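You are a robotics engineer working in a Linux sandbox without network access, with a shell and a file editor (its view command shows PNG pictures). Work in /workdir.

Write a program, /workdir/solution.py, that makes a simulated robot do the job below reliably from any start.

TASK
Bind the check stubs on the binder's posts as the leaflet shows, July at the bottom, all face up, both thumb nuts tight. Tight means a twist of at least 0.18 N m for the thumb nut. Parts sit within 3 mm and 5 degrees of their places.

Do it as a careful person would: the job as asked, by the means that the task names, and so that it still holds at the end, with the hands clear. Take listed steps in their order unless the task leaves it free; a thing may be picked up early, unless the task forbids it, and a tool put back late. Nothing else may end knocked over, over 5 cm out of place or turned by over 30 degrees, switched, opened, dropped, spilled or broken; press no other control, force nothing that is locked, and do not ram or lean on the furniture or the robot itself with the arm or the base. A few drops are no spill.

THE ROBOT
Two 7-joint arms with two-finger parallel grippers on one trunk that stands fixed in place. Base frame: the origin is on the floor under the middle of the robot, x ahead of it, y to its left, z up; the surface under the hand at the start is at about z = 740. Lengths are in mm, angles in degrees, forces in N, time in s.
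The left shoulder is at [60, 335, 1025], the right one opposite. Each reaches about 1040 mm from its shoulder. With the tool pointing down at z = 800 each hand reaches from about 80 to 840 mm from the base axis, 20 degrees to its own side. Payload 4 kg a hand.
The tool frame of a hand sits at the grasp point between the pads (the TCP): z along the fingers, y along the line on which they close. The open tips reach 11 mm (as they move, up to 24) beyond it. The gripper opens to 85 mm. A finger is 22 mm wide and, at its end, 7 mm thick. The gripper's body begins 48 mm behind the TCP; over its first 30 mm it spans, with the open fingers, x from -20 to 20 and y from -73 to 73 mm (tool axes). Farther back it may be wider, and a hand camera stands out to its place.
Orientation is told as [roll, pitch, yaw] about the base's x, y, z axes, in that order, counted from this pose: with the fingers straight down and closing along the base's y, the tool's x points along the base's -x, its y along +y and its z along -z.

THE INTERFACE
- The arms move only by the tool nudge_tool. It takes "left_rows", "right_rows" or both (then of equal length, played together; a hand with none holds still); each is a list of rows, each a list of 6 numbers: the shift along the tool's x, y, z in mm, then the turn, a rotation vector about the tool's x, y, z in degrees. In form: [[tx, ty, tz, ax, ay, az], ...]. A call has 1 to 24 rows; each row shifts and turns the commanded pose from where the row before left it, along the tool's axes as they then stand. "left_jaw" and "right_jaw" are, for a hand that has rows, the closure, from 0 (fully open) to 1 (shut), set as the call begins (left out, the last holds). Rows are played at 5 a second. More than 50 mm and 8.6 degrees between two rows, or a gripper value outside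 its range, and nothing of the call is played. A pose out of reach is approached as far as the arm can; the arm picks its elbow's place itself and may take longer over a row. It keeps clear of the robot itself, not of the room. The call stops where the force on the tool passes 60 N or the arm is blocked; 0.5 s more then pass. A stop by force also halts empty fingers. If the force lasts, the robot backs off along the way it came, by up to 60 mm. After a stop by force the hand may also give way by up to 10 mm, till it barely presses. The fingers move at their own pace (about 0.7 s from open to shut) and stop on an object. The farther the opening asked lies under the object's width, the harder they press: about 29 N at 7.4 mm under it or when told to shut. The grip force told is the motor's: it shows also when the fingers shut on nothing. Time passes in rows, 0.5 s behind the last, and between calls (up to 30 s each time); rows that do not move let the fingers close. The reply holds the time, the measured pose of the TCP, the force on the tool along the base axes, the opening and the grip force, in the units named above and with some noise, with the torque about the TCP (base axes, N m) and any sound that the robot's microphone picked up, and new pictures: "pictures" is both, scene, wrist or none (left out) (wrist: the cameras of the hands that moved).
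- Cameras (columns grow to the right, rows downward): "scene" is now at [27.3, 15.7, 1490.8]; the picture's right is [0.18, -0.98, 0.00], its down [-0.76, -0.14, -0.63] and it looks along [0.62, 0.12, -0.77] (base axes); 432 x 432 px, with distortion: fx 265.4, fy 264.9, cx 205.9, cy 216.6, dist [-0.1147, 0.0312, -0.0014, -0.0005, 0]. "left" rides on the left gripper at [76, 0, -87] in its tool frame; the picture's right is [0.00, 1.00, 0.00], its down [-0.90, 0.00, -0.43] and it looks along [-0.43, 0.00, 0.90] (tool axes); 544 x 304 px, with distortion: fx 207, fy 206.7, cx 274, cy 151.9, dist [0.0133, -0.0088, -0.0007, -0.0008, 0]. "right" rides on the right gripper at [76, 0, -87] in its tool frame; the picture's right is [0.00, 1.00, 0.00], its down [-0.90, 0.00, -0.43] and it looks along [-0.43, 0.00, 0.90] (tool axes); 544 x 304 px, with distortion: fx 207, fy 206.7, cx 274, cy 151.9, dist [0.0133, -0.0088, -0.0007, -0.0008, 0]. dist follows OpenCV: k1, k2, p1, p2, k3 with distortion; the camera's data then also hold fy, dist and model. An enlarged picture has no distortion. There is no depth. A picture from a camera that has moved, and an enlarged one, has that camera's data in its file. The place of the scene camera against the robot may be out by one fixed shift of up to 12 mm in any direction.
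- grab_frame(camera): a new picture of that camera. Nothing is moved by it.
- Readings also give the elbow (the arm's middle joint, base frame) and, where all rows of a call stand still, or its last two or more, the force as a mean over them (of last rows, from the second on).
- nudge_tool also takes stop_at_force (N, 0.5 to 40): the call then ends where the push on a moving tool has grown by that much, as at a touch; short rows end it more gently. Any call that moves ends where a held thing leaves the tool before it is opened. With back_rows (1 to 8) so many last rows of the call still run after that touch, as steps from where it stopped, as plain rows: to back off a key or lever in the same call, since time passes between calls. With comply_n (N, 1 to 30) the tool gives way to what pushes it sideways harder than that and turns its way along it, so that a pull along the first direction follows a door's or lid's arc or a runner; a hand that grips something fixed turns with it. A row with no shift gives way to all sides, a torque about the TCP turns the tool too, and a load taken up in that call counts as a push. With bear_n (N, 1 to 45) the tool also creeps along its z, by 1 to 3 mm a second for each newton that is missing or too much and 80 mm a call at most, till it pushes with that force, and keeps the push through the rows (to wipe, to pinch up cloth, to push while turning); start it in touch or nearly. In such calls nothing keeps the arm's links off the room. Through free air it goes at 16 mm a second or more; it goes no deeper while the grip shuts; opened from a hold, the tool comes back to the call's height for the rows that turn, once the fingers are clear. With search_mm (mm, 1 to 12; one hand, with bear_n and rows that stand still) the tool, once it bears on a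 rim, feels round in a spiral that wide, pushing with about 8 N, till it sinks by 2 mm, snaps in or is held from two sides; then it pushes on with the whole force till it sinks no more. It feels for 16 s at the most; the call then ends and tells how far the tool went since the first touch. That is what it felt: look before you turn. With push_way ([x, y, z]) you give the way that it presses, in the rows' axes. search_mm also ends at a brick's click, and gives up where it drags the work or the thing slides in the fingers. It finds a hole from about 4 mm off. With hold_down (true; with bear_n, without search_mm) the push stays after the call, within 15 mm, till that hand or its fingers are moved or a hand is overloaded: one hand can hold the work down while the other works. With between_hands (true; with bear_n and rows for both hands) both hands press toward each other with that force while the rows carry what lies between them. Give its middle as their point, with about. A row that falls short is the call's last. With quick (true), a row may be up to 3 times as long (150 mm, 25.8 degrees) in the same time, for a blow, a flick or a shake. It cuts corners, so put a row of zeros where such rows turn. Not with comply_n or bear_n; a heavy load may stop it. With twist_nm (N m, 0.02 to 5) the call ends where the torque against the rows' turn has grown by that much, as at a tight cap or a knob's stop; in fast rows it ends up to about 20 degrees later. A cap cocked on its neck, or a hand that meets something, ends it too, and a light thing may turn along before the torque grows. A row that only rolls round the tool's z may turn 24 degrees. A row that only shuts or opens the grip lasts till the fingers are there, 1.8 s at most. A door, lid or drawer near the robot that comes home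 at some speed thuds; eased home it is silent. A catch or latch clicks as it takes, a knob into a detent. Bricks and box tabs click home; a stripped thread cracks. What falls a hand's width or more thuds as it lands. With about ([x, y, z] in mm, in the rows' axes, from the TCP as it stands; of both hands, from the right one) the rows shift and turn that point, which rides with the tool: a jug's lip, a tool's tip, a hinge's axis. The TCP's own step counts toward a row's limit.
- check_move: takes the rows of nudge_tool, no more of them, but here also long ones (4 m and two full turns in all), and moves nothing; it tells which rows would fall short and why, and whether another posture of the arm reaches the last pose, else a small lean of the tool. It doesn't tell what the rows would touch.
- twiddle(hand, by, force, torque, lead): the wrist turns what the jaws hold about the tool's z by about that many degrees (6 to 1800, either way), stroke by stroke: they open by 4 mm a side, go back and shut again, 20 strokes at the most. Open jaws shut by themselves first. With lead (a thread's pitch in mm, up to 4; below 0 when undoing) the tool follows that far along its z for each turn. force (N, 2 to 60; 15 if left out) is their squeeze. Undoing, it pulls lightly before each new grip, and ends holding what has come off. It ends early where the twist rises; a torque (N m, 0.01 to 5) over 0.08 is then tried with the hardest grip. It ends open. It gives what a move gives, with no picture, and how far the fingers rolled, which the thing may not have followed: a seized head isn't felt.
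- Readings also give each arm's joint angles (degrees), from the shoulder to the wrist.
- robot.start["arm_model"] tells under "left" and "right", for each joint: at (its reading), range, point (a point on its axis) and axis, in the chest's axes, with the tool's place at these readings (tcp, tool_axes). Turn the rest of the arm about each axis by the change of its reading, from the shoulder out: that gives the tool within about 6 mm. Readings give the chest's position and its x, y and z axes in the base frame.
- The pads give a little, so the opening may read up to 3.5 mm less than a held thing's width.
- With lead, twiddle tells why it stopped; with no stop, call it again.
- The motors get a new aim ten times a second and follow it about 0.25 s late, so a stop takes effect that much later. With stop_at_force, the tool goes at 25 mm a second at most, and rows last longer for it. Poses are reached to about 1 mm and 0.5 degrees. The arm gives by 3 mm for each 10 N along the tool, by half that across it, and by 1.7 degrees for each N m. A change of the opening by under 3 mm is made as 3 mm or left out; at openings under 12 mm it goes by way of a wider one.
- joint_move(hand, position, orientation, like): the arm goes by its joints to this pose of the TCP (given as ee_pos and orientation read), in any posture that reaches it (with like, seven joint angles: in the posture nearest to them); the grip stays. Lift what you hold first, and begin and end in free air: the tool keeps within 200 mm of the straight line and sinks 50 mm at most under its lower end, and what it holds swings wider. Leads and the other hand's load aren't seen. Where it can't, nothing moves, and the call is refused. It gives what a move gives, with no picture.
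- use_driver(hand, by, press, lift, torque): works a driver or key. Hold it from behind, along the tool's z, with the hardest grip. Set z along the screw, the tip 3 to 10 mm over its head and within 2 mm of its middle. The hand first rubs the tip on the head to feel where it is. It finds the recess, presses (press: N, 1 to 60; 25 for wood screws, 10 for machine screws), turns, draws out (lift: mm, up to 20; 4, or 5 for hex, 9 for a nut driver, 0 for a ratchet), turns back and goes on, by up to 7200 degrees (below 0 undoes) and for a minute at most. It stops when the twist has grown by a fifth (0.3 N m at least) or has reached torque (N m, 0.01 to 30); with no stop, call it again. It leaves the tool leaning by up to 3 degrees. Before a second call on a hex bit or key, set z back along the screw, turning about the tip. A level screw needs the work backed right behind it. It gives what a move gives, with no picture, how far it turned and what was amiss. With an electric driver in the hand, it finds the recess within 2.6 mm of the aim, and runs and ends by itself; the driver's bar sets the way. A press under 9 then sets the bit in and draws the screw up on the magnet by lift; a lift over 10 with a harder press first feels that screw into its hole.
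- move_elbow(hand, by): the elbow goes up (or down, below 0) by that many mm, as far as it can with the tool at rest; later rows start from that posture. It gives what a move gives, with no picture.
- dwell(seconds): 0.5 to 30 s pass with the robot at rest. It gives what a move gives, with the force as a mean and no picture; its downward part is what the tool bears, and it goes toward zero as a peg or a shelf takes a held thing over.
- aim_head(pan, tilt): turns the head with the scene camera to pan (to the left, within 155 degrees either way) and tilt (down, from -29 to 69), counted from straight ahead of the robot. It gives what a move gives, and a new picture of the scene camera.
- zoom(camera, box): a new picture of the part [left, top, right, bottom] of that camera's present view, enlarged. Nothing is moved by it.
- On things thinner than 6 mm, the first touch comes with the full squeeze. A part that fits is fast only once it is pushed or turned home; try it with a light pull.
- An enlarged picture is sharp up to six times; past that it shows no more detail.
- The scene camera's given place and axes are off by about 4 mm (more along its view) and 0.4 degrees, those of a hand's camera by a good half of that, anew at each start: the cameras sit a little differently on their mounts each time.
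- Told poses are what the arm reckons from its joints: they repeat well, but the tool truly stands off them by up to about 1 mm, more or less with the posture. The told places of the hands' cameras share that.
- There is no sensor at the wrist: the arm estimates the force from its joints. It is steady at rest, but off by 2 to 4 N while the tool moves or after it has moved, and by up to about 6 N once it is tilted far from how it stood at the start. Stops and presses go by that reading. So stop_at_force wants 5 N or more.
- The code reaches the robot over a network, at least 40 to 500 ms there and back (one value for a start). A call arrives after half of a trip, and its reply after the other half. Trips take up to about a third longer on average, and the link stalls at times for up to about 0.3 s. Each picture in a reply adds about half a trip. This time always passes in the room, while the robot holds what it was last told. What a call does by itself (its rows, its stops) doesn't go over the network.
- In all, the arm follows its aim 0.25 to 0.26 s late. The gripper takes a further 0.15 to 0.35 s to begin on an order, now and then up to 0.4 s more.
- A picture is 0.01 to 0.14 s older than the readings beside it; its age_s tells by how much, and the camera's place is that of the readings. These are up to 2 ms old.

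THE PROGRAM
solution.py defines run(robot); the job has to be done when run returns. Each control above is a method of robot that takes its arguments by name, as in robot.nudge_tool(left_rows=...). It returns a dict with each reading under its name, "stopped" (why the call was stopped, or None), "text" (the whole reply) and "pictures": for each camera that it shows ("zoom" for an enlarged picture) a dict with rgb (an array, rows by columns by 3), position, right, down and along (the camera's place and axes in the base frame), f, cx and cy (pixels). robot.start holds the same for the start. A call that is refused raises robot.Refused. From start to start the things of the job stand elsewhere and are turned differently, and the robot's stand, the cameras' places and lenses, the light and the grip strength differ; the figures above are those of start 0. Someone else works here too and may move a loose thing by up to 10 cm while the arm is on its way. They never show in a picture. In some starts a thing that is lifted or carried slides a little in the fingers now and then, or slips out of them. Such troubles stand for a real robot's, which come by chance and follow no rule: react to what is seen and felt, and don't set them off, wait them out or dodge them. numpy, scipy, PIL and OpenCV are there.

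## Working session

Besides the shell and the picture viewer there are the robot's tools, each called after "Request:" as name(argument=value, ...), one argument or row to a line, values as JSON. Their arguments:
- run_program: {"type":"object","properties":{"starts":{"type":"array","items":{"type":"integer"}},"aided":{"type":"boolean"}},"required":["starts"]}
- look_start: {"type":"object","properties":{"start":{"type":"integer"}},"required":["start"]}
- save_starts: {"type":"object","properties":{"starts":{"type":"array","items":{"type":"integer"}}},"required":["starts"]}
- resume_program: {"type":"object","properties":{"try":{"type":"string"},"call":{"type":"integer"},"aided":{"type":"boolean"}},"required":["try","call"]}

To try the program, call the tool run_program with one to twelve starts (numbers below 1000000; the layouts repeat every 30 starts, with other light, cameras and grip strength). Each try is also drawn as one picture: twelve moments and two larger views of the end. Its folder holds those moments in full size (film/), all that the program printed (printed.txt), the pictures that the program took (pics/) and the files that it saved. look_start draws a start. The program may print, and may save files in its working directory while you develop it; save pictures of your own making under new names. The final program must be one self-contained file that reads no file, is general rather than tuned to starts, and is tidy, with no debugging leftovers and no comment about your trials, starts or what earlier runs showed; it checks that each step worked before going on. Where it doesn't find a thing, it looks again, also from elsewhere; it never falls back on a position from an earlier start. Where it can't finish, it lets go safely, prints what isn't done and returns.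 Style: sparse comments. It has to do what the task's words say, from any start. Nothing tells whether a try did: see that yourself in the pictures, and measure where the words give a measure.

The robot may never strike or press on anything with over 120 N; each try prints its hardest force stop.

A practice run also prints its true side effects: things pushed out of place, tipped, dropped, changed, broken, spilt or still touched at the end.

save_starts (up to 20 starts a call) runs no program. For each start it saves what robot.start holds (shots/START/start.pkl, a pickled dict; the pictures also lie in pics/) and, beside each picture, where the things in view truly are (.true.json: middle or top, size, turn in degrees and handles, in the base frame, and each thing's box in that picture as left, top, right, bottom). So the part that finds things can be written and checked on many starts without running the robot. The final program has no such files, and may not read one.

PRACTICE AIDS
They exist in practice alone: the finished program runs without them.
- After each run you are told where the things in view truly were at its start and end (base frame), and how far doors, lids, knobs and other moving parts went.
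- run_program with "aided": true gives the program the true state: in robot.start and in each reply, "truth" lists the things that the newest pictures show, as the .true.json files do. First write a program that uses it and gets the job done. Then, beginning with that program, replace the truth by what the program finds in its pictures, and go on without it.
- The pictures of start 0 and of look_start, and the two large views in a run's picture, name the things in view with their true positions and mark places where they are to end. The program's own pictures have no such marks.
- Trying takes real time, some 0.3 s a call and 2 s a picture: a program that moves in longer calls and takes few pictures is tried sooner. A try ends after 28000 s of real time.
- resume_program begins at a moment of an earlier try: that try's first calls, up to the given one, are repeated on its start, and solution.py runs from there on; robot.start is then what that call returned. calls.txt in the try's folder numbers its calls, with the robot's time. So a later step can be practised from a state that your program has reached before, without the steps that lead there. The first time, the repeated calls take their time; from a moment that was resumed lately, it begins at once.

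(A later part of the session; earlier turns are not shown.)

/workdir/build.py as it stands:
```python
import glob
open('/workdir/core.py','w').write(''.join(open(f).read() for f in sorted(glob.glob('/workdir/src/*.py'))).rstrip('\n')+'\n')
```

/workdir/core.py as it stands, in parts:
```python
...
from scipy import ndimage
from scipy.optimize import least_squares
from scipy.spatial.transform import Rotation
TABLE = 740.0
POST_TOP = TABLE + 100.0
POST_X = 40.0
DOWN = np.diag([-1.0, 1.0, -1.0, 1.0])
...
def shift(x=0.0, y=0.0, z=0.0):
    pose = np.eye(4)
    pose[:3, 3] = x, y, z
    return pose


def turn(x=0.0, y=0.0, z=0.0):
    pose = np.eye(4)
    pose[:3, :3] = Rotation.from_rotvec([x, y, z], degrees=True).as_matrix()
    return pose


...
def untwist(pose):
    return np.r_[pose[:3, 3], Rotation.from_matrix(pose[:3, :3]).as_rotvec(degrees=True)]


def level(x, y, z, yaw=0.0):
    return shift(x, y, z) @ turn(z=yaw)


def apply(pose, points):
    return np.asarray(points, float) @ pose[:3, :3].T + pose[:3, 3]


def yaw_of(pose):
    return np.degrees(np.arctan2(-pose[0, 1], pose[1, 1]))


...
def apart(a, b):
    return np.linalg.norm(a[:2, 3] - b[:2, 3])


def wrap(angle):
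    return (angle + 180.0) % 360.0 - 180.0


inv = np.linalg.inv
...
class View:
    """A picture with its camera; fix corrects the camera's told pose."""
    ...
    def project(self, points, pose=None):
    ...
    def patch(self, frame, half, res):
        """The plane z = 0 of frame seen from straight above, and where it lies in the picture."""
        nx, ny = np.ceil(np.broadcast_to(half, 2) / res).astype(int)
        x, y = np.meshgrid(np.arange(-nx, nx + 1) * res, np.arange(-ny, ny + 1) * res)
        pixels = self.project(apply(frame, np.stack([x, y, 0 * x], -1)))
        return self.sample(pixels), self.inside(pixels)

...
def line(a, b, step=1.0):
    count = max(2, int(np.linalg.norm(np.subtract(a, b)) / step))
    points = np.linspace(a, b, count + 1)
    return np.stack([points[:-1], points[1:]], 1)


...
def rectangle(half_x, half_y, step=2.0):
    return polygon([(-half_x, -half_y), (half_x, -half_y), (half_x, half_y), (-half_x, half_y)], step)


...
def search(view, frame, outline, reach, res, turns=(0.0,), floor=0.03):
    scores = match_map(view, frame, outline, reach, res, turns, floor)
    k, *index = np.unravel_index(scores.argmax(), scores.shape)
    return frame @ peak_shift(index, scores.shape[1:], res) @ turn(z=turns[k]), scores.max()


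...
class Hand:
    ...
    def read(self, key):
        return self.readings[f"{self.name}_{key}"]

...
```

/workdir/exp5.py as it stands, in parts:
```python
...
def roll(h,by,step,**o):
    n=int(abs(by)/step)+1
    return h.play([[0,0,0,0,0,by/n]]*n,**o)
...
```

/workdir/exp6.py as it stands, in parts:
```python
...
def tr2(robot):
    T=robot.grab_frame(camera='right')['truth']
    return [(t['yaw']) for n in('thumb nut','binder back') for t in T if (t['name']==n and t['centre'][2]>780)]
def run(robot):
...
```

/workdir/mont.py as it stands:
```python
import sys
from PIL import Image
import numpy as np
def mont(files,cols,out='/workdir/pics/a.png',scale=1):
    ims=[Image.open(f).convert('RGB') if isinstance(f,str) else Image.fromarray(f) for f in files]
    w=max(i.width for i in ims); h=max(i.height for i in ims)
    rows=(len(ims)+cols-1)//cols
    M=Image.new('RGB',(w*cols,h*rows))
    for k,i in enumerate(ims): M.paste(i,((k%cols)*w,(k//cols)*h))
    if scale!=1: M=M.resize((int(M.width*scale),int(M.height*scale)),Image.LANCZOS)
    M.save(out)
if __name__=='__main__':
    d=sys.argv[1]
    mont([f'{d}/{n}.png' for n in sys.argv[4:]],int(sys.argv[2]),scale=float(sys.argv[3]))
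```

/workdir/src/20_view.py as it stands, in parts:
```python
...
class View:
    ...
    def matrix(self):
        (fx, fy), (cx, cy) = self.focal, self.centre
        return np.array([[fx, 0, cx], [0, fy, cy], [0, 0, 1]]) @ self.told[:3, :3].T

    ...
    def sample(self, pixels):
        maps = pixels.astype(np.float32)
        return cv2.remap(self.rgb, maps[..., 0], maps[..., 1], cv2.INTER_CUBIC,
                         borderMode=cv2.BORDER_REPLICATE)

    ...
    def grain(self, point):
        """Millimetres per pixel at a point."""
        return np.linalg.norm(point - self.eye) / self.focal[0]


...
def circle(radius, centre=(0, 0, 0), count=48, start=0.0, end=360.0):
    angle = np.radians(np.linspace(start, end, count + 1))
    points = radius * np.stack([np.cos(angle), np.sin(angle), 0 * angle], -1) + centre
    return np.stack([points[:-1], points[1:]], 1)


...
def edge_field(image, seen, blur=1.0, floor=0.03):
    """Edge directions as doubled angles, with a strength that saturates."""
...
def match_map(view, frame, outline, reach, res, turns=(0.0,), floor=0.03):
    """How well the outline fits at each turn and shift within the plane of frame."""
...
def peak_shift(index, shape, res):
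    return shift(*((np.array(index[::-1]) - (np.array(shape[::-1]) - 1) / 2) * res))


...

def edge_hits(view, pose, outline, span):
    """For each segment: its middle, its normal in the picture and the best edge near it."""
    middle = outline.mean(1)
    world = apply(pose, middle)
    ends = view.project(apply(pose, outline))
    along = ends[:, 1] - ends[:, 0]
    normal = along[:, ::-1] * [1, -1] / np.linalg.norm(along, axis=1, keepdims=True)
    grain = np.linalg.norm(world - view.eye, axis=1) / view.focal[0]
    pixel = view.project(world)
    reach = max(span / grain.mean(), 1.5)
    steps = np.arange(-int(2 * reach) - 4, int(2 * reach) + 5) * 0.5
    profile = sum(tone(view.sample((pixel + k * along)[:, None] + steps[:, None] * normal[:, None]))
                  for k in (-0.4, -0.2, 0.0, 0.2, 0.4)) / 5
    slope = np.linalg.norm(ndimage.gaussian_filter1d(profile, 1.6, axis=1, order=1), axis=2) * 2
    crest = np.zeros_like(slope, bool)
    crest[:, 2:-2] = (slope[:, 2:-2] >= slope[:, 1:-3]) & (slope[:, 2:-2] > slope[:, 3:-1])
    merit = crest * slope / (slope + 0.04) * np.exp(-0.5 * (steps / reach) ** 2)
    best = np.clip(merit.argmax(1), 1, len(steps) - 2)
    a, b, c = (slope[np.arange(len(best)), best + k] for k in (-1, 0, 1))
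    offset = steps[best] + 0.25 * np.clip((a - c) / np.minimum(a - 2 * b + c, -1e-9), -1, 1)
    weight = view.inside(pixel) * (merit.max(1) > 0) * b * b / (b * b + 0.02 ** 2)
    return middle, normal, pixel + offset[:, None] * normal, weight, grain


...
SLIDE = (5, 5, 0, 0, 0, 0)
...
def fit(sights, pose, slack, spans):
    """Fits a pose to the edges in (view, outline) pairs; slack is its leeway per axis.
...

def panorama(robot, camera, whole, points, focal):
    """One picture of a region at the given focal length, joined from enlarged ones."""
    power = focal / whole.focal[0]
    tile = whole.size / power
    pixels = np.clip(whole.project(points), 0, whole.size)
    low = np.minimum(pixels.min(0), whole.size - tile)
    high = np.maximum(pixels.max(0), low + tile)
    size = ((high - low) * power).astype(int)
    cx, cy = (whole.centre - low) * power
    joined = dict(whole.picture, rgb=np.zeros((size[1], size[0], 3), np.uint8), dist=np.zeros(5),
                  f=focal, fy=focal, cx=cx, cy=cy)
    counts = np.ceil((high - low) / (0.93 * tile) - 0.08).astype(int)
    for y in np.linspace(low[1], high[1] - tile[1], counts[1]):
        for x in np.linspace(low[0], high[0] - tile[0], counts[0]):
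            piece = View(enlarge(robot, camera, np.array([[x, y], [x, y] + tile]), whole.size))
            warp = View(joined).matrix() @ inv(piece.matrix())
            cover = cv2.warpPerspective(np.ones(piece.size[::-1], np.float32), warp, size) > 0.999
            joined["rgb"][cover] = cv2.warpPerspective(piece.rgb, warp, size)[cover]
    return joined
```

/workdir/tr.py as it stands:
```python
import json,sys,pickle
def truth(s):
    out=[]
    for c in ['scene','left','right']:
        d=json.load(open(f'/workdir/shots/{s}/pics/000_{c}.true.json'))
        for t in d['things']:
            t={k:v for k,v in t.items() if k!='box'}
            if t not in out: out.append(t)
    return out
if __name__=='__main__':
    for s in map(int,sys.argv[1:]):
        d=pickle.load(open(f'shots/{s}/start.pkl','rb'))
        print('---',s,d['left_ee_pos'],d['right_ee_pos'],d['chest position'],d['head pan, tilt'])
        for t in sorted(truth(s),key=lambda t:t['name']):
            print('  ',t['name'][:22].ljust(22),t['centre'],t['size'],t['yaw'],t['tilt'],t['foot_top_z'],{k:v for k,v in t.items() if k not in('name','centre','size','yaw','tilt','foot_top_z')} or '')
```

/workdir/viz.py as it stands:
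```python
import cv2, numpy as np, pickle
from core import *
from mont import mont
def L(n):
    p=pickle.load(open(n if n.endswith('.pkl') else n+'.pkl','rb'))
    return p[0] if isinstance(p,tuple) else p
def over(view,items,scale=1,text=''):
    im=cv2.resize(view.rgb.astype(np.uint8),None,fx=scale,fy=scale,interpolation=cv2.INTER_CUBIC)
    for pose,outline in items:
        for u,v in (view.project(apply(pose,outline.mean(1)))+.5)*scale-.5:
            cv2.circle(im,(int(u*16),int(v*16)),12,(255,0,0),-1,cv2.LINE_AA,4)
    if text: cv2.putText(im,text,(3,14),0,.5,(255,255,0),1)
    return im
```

View /workdir/pics/a.png

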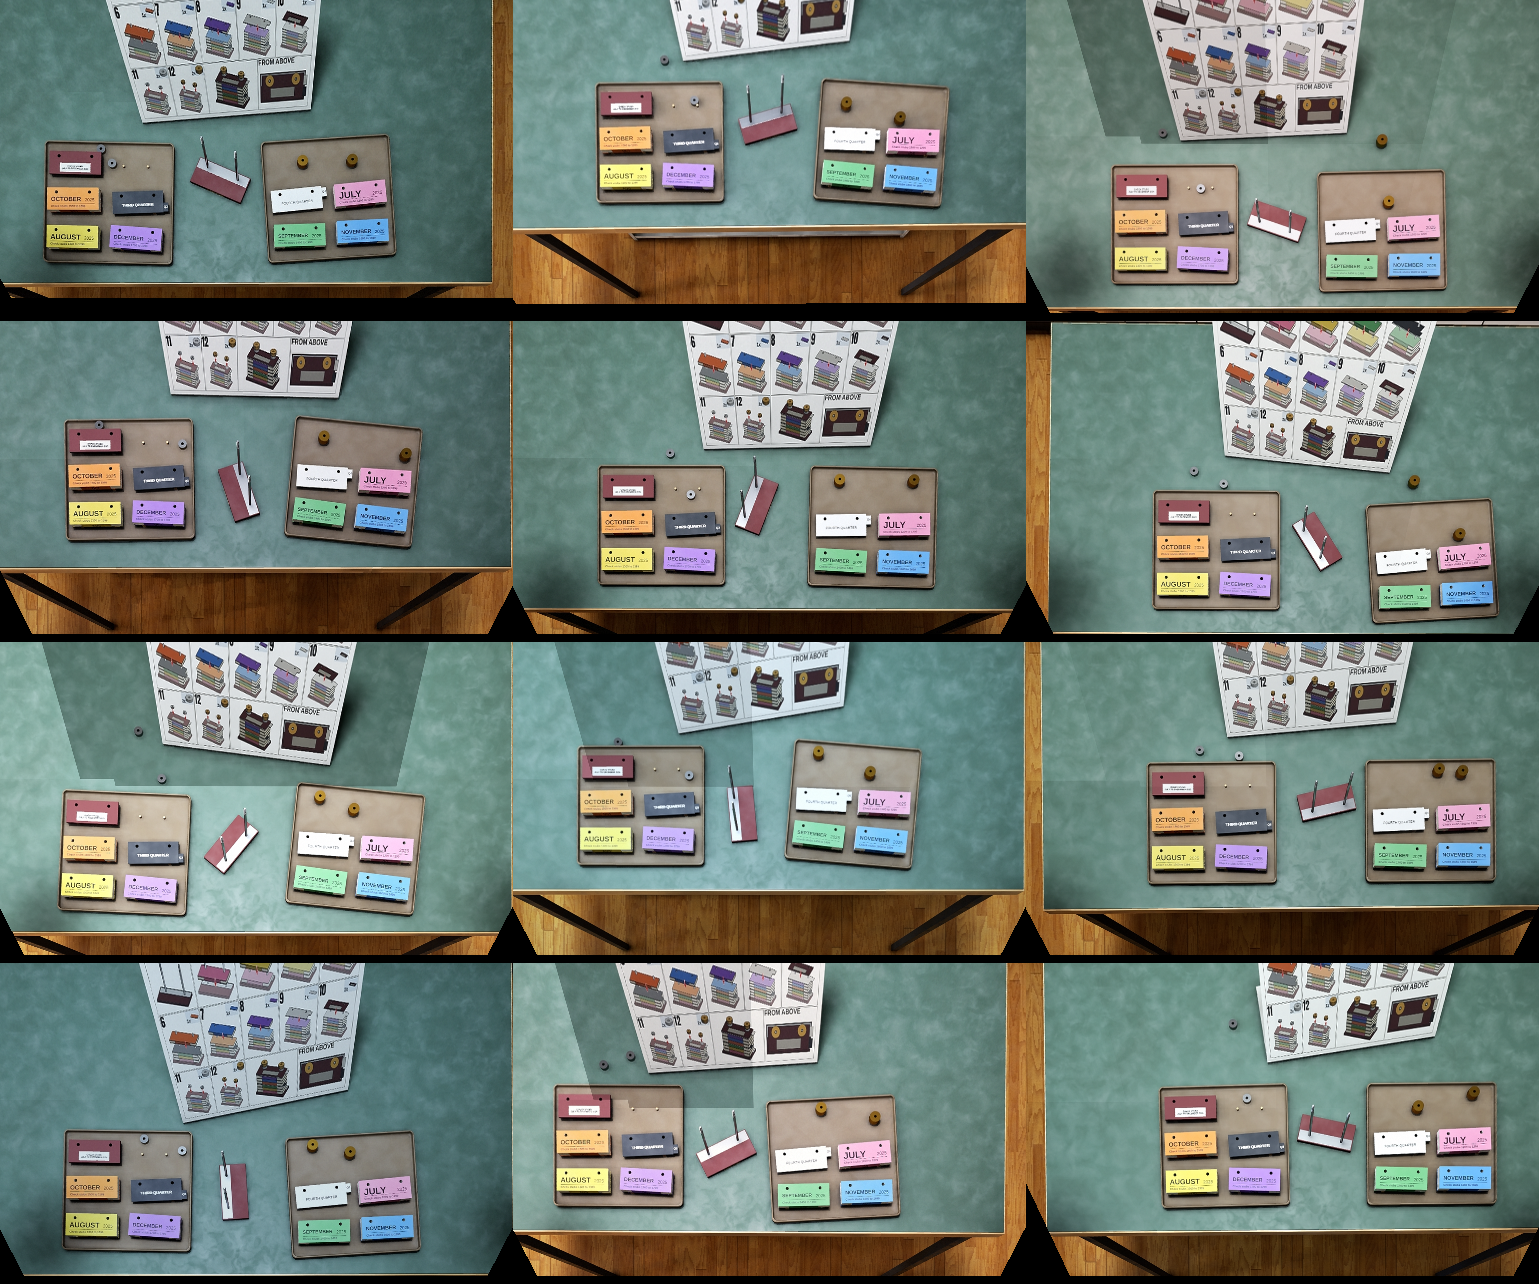

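```bash
cd /workdir && python3 - <<'EOF'
import pickle,glob
from PIL import Image
import numpy as np, cv2
from core import *
from mont import mont
from viz import over
from tr import truth
ims=[]
for f,s in (('runs/023_start48',18),('runs/024_start86',26),('runs/024_start76',16)):
    d=pickle.load(open(f+'/survey.pkl','rb')); v=View(d['scene']); T=truth(s)
    b=[t for t in T if t['name']=='binder back'][0]
    F=level(*b['centre'][:2],746,b['yaw'])
    F,sc=search(v,F,rectangle(68.5,33),25,1.0); 
    im,seen=v.patch(F,(85,50),0.35); im=np.clip(im,0,255).astype(np.uint8)
    for y in range(-40,41,10): cv2.line(im,(0,int(im.shape[0]/2+y/.35)),(12,int(im.shape[0]/2+y/.35)),(255,255,0))
    ims.append(im[::-1]); print(sc,np.round(untwist(F)),b['centre'])
for f,s in (('runs/023_start48',18),('runs/024_start86',26),('runs/024_start76',16)):
    d=pickle.load(open(f+'/survey.pkl','rb')); v=View(d['scene']); T=truth(s)
    l=[t for t in T if 'leaflet' in t['name']]
    if not l: print('no leaflet',s); continue
    l=l[0]; print(l)
    F=level(*l['centre'][:2],740,l['yaw'])
    P=[(-210,-96,0),(210,-96,0),(210,96,265),(-210,96,265)]
    o=np.concatenate([line(a,b,6) for a,b in zip(P,P[1:]+P[:1])])
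    im=over(v,[(F,o)]); u=v.project(apply(F,P)); lo=np.maximum(u.min(0)-40,0).astype(int); hi=(u.max(0)+40).astype(int)
    ims.append(im[lo[1]:hi[1],lo[0]:hi[0]])
mont(ims,3)
EOF
```

```text
0.6630433 [674.   6. 746.   0.   0. -74.] [665.0, -1.0, 790.0]
0.7588717 [508. 109. 746.   0.   0. -63.] [504.0, 103.0, 790.0]
0.7887596 [ 585. -112.  746.    0.    0.  103.] [570.0, -114.0, 790.0]
no leaflet 18
no leaflet 26
no leaflet 16
```

View /workdir/pics/a.png

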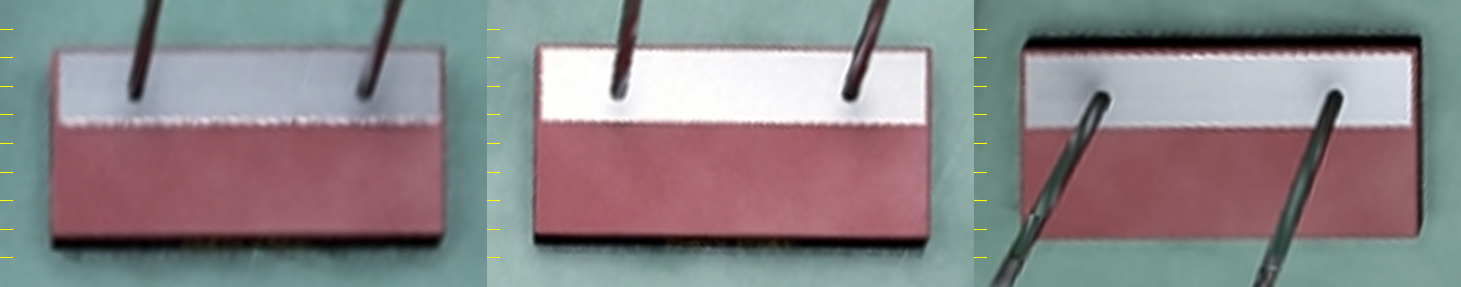

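```bash
cd /workdir && python3 - <<'EOF'
import pickle,glob
import numpy as np, cv2
from core import *
from mont import mont
from viz import over
from tr import truth
ims=[]
for f,l in (('runs/023_start30',(771,78,-85)),('runs/024_start61',(738,51,-88)),('runs/024_start66',(738,-67,-96))):
    d=pickle.load(open(f+'/survey.pkl','rb')); v=View(d['scene'])
    F=level(l[0],l[1],740,l[2])
    P=[(-210,-96,0),(210,-96,0),(210,96,265),(-210,96,265)]
    o=np.concatenate([line(a,b,6) for a,b in zip(P,P[1:]+P[:1])])
    im=over(v,[(F,o)]); u=v.project(apply(F,P)); lo=np.maximum(u.min(0)-40,0).astype(int); hi=(u.max(0)+40).astype(int)
    ims.append(im[lo[1]:hi[1],lo[0]:hi[0]])
mont(ims,3)
# colours
for f in sorted(glob.glob('runs/02[34]_start*/survey.pkl')):
    s=int(f.split('start')[1][:2])%30; d=pickle.load(open(f,'rb')); v=View(d['whole']); T=truth(s); out=[]
    for n in ('july','august','september','third','october','november','december','fourth','binder cover'):
        t=[t for t in T if t['name'].startswith(n)]
        if not t: out.append(None); continue
        t=t[0]; F=level(*t['centre'][:2],t['foot_top_z'][1],t['yaw']); F,sc=search(View(d['scene']),F,rectangle(62.5,27),25,2.)
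        im,_=v.patch(F,(55,20),2); out.append(np.median(im.reshape(-1,3),0).astype(int).tolist())
    print(s,*['%3d,%3d,%3d'%tuple(o) if o else '-'*11 for o in out])
EOF
```

```text
0 215,158,199 200,196, 97 113,190,144  67, 77, 91 218,159, 98  97,167,228 168,142,228 227,238,242 116, 72, 80
18 250,183,227 253,248,150 146,222,175  90, 97,112 253,193,122 126,197,253 206,170,252 255,254,254 154,107,115
1 242,184,215 244,233,144 159,213,168 103,102,111 245,189,126 137,190,238 211,173,241 249,246,248 158, 95, 98
3 234,167,210 240,229,132 129,202,157  76, 82, 99 239,173,108 110,176,239 189,153,240 247,248,249 128, 74, 85
5 240,176,213 240,230,128 137,210,159  84, 91,103 250,183,110 115,184,244 196,161,247 254,254,254 136, 79, 85
6 244,179,215 249,240,141 145,217,166  89, 95,107 248,189,119 112,178,239 204,170,247 254,254,254 142, 83, 89
9 251,202,237 252,250,154 164,232,188 108,115,129 254,216,149 141,207,252 220,191,254 254,255,254 171,106,113
14 230,193,232 233,242,169 150,222,189  97,111,130 235,201,143 132,203,251 200,183,253 240,253,255 154,121,132
16 232,176,210 232,227,135 136,204,157  86, 93,103 235,180,113 119,184,239 191,161,237 243,245,248 135, 80, 85
19 206,165,205 194,196,110 120,191,158  73, 85,104 202,161,108 105,172,228 167,150,225 214,227,232 118, 75, 88
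26 253,199,230 254,249,159 165,227,184 108,112,127 254,204,140 147,208,249 220,185,247 254,254,251 167,107,114
29 250,186,224 251,249,142 142,222,166  87, 95,106 252,192,119 122,197,252 203,169,253 254,255,255 142, 84, 90
```

View /workdir/pics/a.png

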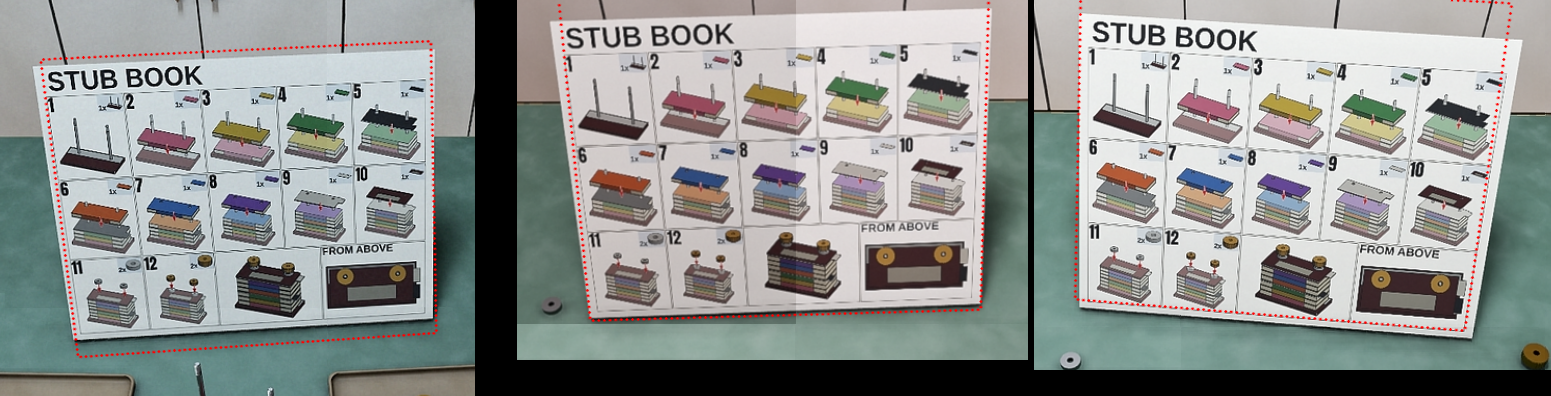

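```bash
cd /workdir && python3 - <<'EOF'
s=open('src/20_view.py').read()
s=s.replace('''            joined["rgb"][cover] = cv2.warpPerspective(piece.rgb, warp, size)[cover]
''','''            rgb = cv2.warpPerspective(piece.rgb, warp, size)[cover]
            joined["rgb"][cover] = np.clip(rgb * exposure(whole, piece), 0, 255)
''')
s=s.replace('''def panorama(''','''def exposure(whole, piece):
    """The gain that gives an enlarged picture the colours of the whole one."""
    pixels = np.mgrid[8:piece.size[0]:16, 8:piece.size[1]:16].T
    rays = np.dstack([pixels, np.ones(pixels.shape[:2])]) @ inv(piece.matrix()).T
    there = whole.sample(whole.project(piece.eye + 1000 * rays, whole.told))
    return np.median((there + 5) / (piece.sample(pixels) + 5), (0, 1))


def panorama(''')
s=s.replace('''def edge_hits(''','''def candidates(view, frame, outline, reach, res, turns, spacing, count):
    """The best separate matches of a flat outline, as (pose, score)."""
    scores = match_map(view, frame, outline, reach, res, turns)
    best, angle = scores.max(0), scores.argmax(0)
    tops = np.argwhere(best == ndimage.maximum_filter(best, 2 * int(spacing / res) + 1))
    tops = tops[np.argsort(-best[tuple(tops.T)])[:count]]
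    return [(frame @ peak_shift(top, best.shape, res) @ turn(z=turns[angle[tuple(top)]]), best[tuple(top)])
            for top in tops]


def colour_at(view, pose, points):
    pixels = view.project(apply(pose, points))
    return np.median(view.sample(pixels[None])[0], 0)


def colour_gap(a, b):
    ratio = np.log(np.add(a, 10.0) / np.add(b, 10.0))
    return np.linalg.norm(ratio - ratio.mean()) + 0.25 * abs(ratio.mean())


def edge_hits(''')
open('src/20_view.py','w').write(s)
EOF
cat > src/30_things.py <<'EOF'
# ---------------------------------------------------------------- the things

def grid(half_x, half_y, step):
    x, y = np.meshgrid(np.arange(-half_x, half_x + 0.1, step), np.arange(-half_y, half_y + 0.1, step))
    return np.column_stack([x.ravel(), y.ravel(), 0 * x.ravel()])


def corners(pose, half, margin=0.0):
    x, y = np.add(half, margin)
    return apply(pose, [(-x, -y, 0), (x, -y, 0), (x, y, 0), (-x, y, 0)])


class Sheet:
    """A flat part. Its frame is the middle of its face, with the holes toward +y."""

    def __init__(self, name, colour, thick, half=(62.5, 27.0), tab=0):
        self.name, self.colour, self.thick, self.half = name, colour, thick, half
        self.width = 2 * half[1]
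        self.holes = np.concatenate([circle(3.75, (x, HOLE_Y, 0), 32) for x in (-POST_X, POST_X)])
        border = rectangle(*half)
        x, y, _ = border.mean(1).T
        self.border = border[(x < half[0] - 0.1) | (y * tab <= 0)]
        self.outline = np.concatenate([self.border, self.holes])
        self.flanks = np.concatenate([border[np.abs(y) > half[1] - 0.1], self.holes])
        self.face = grid(56, 22, 4)
        self.pose = None


class Ring:
    """A washer or a nut. Its frame is the middle of its upper face."""

    def __init__(self, name, colour, thick, radius):
        self.name, self.colour, self.thick, self.half = name, colour, thick, (radius, radius)
        self.width = 2 * radius
        self.holes = circle(3.3, count=32)
        self.border = circle(radius, count=48)
        self.outline = np.concatenate([self.border, self.holes])
        self.face = circle(0.65 * radius)[:, 0]
        self.pose = None


def make_sheets():
    return [Sheet("July stubs", (238, 182, 217), 11),
            Sheet("August stubs", (240, 233, 140), 11),
            Sheet("September stubs", (142, 213, 167), 11),
            Sheet("third quarter divider", (90, 97, 110), 2, tab=-1),
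            Sheet("October stubs", (242, 187, 122), 11),
            Sheet("November stubs", (122, 188, 243), 11),
            Sheet("December stubs", (199, 167, 243), 11),
            Sheet("fourth quarter divider", (245, 249, 250), 2, tab=1),
            Sheet("cover", MAROON, 4, (63.5, 28.0))]


def post_outline(view, tip):
    """The flat tip of a post, its chamfer and the flanks of its thread, in the tip's frame."""
    eye = apply(inv(tip), view.eye)
    slant = np.hypot(eye[0], eye[1]) / eye[2]
    arc = np.degrees(np.arcsin(min(1.0, 0.5 / max(slant, 0.01))))
    count = int(arc / 8) + 1
    pieces = [circle(2.0, count=40), circle(3.0, (0, 0, -2), count, 90, 90 + arc),
              circle(3.0, (0, 0, -2), count, 270 - arc, 270)]
    pieces += [line((0, side, -2), (0, side, -12), 0.3 / np.clip(slant, 0.05, 0.8)) for side in (-3, 3)]
    return apply(turn(z=np.degrees(np.arctan2(eye[1], eye[0]))), np.concatenate(pieces))


def find_tip(view, tip, reach):
    res = max(0.12, 0.8 * view.grain(tip[:3, 3]))
    tip, _ = search(view, tip, post_outline(view, tip), reach, res)
    return fit([(view, post_outline(view, tip))], tip, SLIDE, (0.4, 0.25, 0.2))


EOF
cat > src/35_survey.py <<'EOF'
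# ---------------------------------------------------------------- finding things on the table

AREA = level(590, 0, TABLE)
AREA_HALF = (380, 620)
LEAFLET = np.array([(-210, 0, 0), (210, 0, 0), (210, 134, 265), (-210, 134, 265)], float)
BASE = np.concatenate([rectangle(68.5, 33), line((-67, 6, 0), (67, 6, 0), 2)])


def find_leaflet(view):
    """The middle of the leaning board's foot, with +y toward its back."""
    outline = np.concatenate([line(a, b, 25) for a, b in zip(LEAFLET, np.roll(LEAFLET, -1, 0))])
    small = cv2.resize(view.rgb, None, fx=0.25, fy=0.25, interpolation=cv2.INTER_AREA)
    field = edge_field(small, 1.0, floor=0.1)
    places = grid(230, 330, 7) + (750, 0, TABLE)
    best = (-1.0, None)
    for yaw in range(-120, -59, 2):
        ends = view.project(apply(turn(z=yaw), outline) + places[:, None, None])
        along = ends[:, :, 1] - ends[:, :, 0]
        angle = 2 * np.arctan2(along[..., 0], -along[..., 1])
        at = (ends.mean(2) / 4 - 0.375).astype(np.float32)
        value = cv2.remap(field, at[..., 0], at[..., 1], cv2.INTER_LINEAR)
        score = (value[..., 0] * np.cos(angle) + value[..., 1] * np.sin(angle)).mean(1)
        best = max(best, (score.max(), level(*places[score.argmax()], yaw)), key=lambda pair: pair[0])
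    return best[1], best[0]


def behind_leaflet(view, leaflet, pose):
    board = view.project(apply(leaflet, LEAFLET)).astype(np.float32)
    return cv2.pointPolygonTest(board, view.project(pose[:3, 3]).tolist(), False) > 0


def find_binder(view, leaflet):
    """The empty binder, as the point midway between its posts' tips."""
    posts = [line((x + dx, HOLE_Y + dy, 5), (x + dx, HOLE_Y + dy, POST_TOP - BASE_TOP), 8)
             for x in (-POST_X, POST_X) for dx, dy in ((2.5, 0), (-2.5, 0), (0, 2.5), (0, -2.5))]
    outline = np.concatenate([BASE] + posts)
    front, strip = grid(60, 12, 4) - (0, 15, 0), grid(60, 8, 4) + (0, 19, 0)
    best = (-1.0, None)
    for pose, _ in candidates(view, shift(z=BASE_TOP - TABLE) @ AREA, rectangle(68.5, 33), AREA_HALF, 2.5,
                              np.arange(0, 180, 4), 30, 30):
        for flip in (0, 180):
            guess = pose @ turn(z=flip)
            if colour_gap(colour_at(view, guess, front), MAROON) > 0.3 or behind_leaflet(view, leaflet, guess):
                continue
            guess, score = search(view, guess, outline, 10, 1.25, np.arange(-6, 7, 1.5))
            score += 0.5 * min(colour_gap(colour_at(view, guess, strip), MAROON), 0.4) - 0.2
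            best = max(best, (score, guess @ shift(0, HOLE_Y, POST_TOP - BASE_TOP)), key=lambda pair: pair[0])
    return best[1], best[0]


def find_sheets(view, sheets, is_free):
    """Gives each sheet the rectangle that suits its colour, or None."""
    found = []
    for pose, score in candidates(view, shift(z=18) @ AREA, sheets[0].border, AREA_HALF, 2.5,
                                  np.arange(0, 180, 4), 20, 60):
        if score > 0.25 and is_free(pose):
            found.append((pose, score, colour_at(view, pose, sheets[0].face)))
    cost = np.ones((len(sheets), len(found) + len(sheets)))
    for i, sheet in enumerate(sheets):
        for j, (_, score, colour) in enumerate(found):
            cost[i, j] = 2.5 * colour_gap(colour, sheet.colour) + 1.5 * max(0.0, 0.7 - score)
    return [found[j] if j < len(found) else None for j in linear_sum_assignment(cost)[1]]


def is_brass(colour):
    return colour[2] < 0.5 * colour[0] and colour[1] < colour[0]


def find_rings(view, ring, is_free):
    """Places that may hold such a ring, the likeliest first."""
    found = []
    for pose, score in candidates(view, shift(z=ring.thick + 2) @ AREA, ring.outline, AREA_HALF, 1.0, (0,), 8, 80):
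        if score > 0.2 and is_free(pose) and is_brass(colour_at(view, pose, ring.face)) == is_brass(ring.colour):
            found.append((pose, score))
    return found


EOF
sed -i 's/^from scipy.optimize import least_squares/from scipy.optimize import least_squares, linear_sum_assignment/; s/^POST_X = 40.0/BASE_TOP = TABLE + 7.5\nPOST_X = 40.0\nHOLE_Y = 16.0\nMAROON = (143, 90, 98)/' src/10_geom.py
python3 build.py
cat > t4.py <<'EOF'
import pickle,glob,time,sys
from core import *
from mont import mont
from viz import over
from tr import truth
ims=[]
W=Ring('washer',(150,150,160),6,10.5); N=Ring('nut',(130,90,20),14,13)
for f in sorted(glob.glob('runs/02[34]_start*/survey.pkl')):
    s=int(f.split('start')[1][:2])%30; d=pickle.load(open(f,'rb')); v=View(d['scene']); T=truth(s)
    t0=time.time(); L,ls=find_leaflet(v); t1=time.time()
    B,bs=find_binder(v,L); t2=time.time()
    b=[t for t in T if t['name']=='binder back'][0]; P=B@shift(0,-16)
    free=lambda p: not behind_leaflet(v,L,p) and apart(p,P)>45
    S=make_sheets(); F=find_sheets(v,S,free); t3=time.time()
    e=[]
    for sh,n,x in zip(S,('july','august','september','third','october','november','december','fourth','binder cover'),F):
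        t=[t for t in T if t['name'].startswith(n)]
        e.append('none' if x is None else f"{np.linalg.norm(x[0][:2,3]-t[0]['centre'][:2]):.0f}/{x[1]:.2f}/{colour_gap(x[2],sh.colour):.2f}" if t else '?')
    print(s,f'leaf {ls:.2f} binder {bs:.2f}',np.round(P[:2,3]-b['centre'][:2]),round(wrap(yaw_of(P)-b['yaw'])),*e,f'{t1-t0:.1f} {t2-t1:.1f} {t3-t2:.1f}')
    for r,n in ((W,'post washer'),(N,'thumb nut')):
        tt=[t['centre'][:2] for t in T if t['name']==n]
        print('     ',n,[(round(float(sc),2),int(min(np.linalg.norm(p[:2,3]-q) for q in tt))) for p,sc in find_rings(v,r,free)[:5]])
    o=np.concatenate([line(a,b,6) for a,b in zip(LEAFLET,np.roll(LEAFLET,-1,0))])
    im=over(v,[(L,o)]); u=v.project(apply(L,LEAFLET)); lo=np.maximum(u.min(0)-20,0).astype(int); hi=(u.max(0)+20).astype(int)
    ims.append(im[lo[1]:hi[1],lo[0]:hi[0]])
mont(ims,4,scale=.7)
EOF
python3 t4.py
```

```text
0 leaf 0.55 binder 0.80 [17.  4.] 0 20/0.84/0.06 20/0.86/0.22 19/0.86/0.10 20/0.73/0.11 22/0.83/0.12 19/0.85/0.14 20/0.84/0.10 17/0.82/0.05 20/0.82/0.07 2.2 0.7 0.6
      post washer [(0.86, 21), (0.75, 22), (0.47, 417), (0.46, 114), (0.46, 572)]
      thumb nut [(0.87, 20), (0.86, 20), (0.49, 534), (0.49, 615), (0.46, 554)]
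18 leaf 0.54 binder 0.72 [8. 7.] 0 18/0.85/0.05 11/0.85/0.05 16/0.85/0.03 11/0.71/0.04 12/0.84/0.05 18/0.84/0.05 14/0.84/0.03 15/0.82/0.02 8/0.78/0.06 2.1 0.8 0.6
      post washer [(0.72, 8), (0.69, 12), (0.46, 171), (0.45, 228), (0.45, 273)]
      thumb nut [(0.82, 16), (0.82, 14), (0.47, 517), (0.34, 703), (0.32, 769)]
1 leaf 0.61 binder 0.71 [3. 2.] 0 7/0.84/0.03 5/0.84/0.03 5/0.83/0.09 5/0.69/0.10 6/0.82/0.02 7/0.83/0.10 5/0.85/0.05 10/0.81/0.02 0/0.78/0.12 2.1 0.7 0.6
      post washer [(0.87, 3), (0.68, 1), (0.46, 498), (0.46, 203), (0.45, 344)]
      thumb nut [(0.85, 2), (0.83, 5), (0.31, 667)]
3 leaf 0.45 binder 0.76 [7. 3.] 0 13/0.84/0.08 12/0.85/0.09 11/0.82/0.06 10/0.69/0.07 13/0.86/0.11 11/0.85/0.09 11/0.86/0.07 12/0.79/0.02 7/0.74/0.07 2.2 0.8 0.6
      post washer [(0.82, 11), (0.7, 12), (0.47, 482), (0.46, 178), (0.46, 469)]
      thumb nut [(0.86, 10), (0.86, 10), (0.48, 536), (0.47, 617), (0.37, 595)]
5 leaf 0.54 binder 0.75 [3. 2.] 0 4/0.85/0.04 5/0.86/0.11 4/0.84/0.04 5/0.71/0.02 6/0.86/0.11 3/0.86/0.05 6/0.85/0.05 11/0.80/0.01 3/0.79/0.09 2.2 0.8 0.6
      post washer [(0.87, 3), (0.72, 1), (0.46, 496), (0.46, 148), (0.46, 246)]
      thumb nut [(0.84, 3), (0.83, 2), (0.47, 575), (0.47, 495), (0.34, 586)]
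6 leaf 0.61 binder 0.73 [-12.  -3.] -2 11/0.86/0.04 8/0.84/0.06 10/0.86/0.03 10/0.71/0.01 8/0.83/0.06 12/0.86/0.06 9/0.85/0.01 15/0.78/0.01 13/0.77/0.07 2.3 0.8 0.6
      post washer [(0.84, 15), (0.79, 14), (0.47, 597), (0.46, 637), (0.46, 506)]
      thumb nut [(0.86, 17), (0.85, 14), (0.48, 637), (0.47, 559), (0.37, 618)]
9 leaf 0.51 binder 0.74 [-1.  6.] -1 2/0.81/0.09 11/0.86/0.06 5/0.80/0.10 15/0.70/0.07 10/0.82/0.17 3/0.82/0.16 10/0.84/0.13 13/0.76/0.02 9/0.81/0.09 2.3 0.7 0.6
      post washer [(0.8, 7), (0.75, 7), (0.45, 542), (0.45, 423), (0.45, 171)]
      thumb nut [(0.84, 2), (0.84, 4), (0.31, 808), (0.31, 364), (0.3, 365)]
14 leaf 0.44 binder 0.79 [4. 2.] 0 8/0.84/0.07 9/0.83/0.10 6/0.82/0.08 6/0.69/0.12 9/0.83/0.11 8/0.84/0.04 10/0.84/0.07 12/0.80/0.03 3/0.77/0.09 2.2 0.7 0.6
      post washer [(0.84, 6), (0.65, 2), (0.5, 80), (0.46, 151), (0.46, 50)]
      thumb nut [(0.83, 6), (0.82, 5), (0.34, 369), (0.33, 743), (0.33, 679)]
16 leaf 0.44 binder 0.71 [13.  2.] 0 20/0.84/0.02 16/0.85/0.06 17/0.84/0.04 16/0.74/0.01 16/0.84/0.07 18/0.82/0.04 14/0.85/0.02 15/0.83/0.02 14/0.77/0.05 2.2 0.8 0.6
      post washer [(0.89, 13), (0.75, 13), (0.46, 263), (0.45, 138), (0.45, 528)]
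      thumb nut [(0.84, 21), (0.82, 20), (0.48, 695), (0.46, 614), (0.38, 673)]
19 leaf 0.52 binder 0.76 [-6.  2.] 1 4/0.84/0.08 9/0.87/0.11 5/0.85/0.10 15/0.70/0.13 10/0.83/0.05 5/0.84/0.11 7/0.83/0.09 12/0.80/0.08 10/0.80/0.08 2.2 0.7 0.6
      post washer [(0.88, 6), (0.86, 7), (0.47, 468), (0.46, 270), (0.45, 119)]
      thumb nut [(0.87, 4), (0.82, 3), (0.48, 516), (0.39, 607), (0.33, 641)]
26 leaf 0.46 binder 0.75 [3. 5.] -1 5/0.83/0.04 14/0.84/0.03 5/0.84/0.08 13/0.71/0.06 16/0.83/0.07 5/0.84/0.11 11/0.84/0.09 12/0.79/0.03 11/0.76/0.08 2.2 0.8 0.6
      post washer [(0.76, 10), (0.76, 10), (0.46, 583), (0.45, 212), (0.45, 282)]
      thumb nut [(0.84, 4), (0.82, 6), (0.35, 798), (0.34, 756), (0.3, 735)]
29 leaf 0.42 binder 0.72 [ 9. -1.] 0 16/0.84/0.03 7/0.87/0.08 13/0.84/0.05 7/0.74/0.02 8/0.84/0.07 13/0.83/0.06 9/0.85/0.03 10/0.83/0.02 6/0.79/0.06 2.2 0.7 0.6
      post washer [(0.82, 10), (0.74, 9), (0.46, 531), (0.46, 258), (0.46, 102)]
      thumb nut [(0.86, 13), (0.83, 16), (0.49, 606), (0.46, 525), (0.36, 584)]
```

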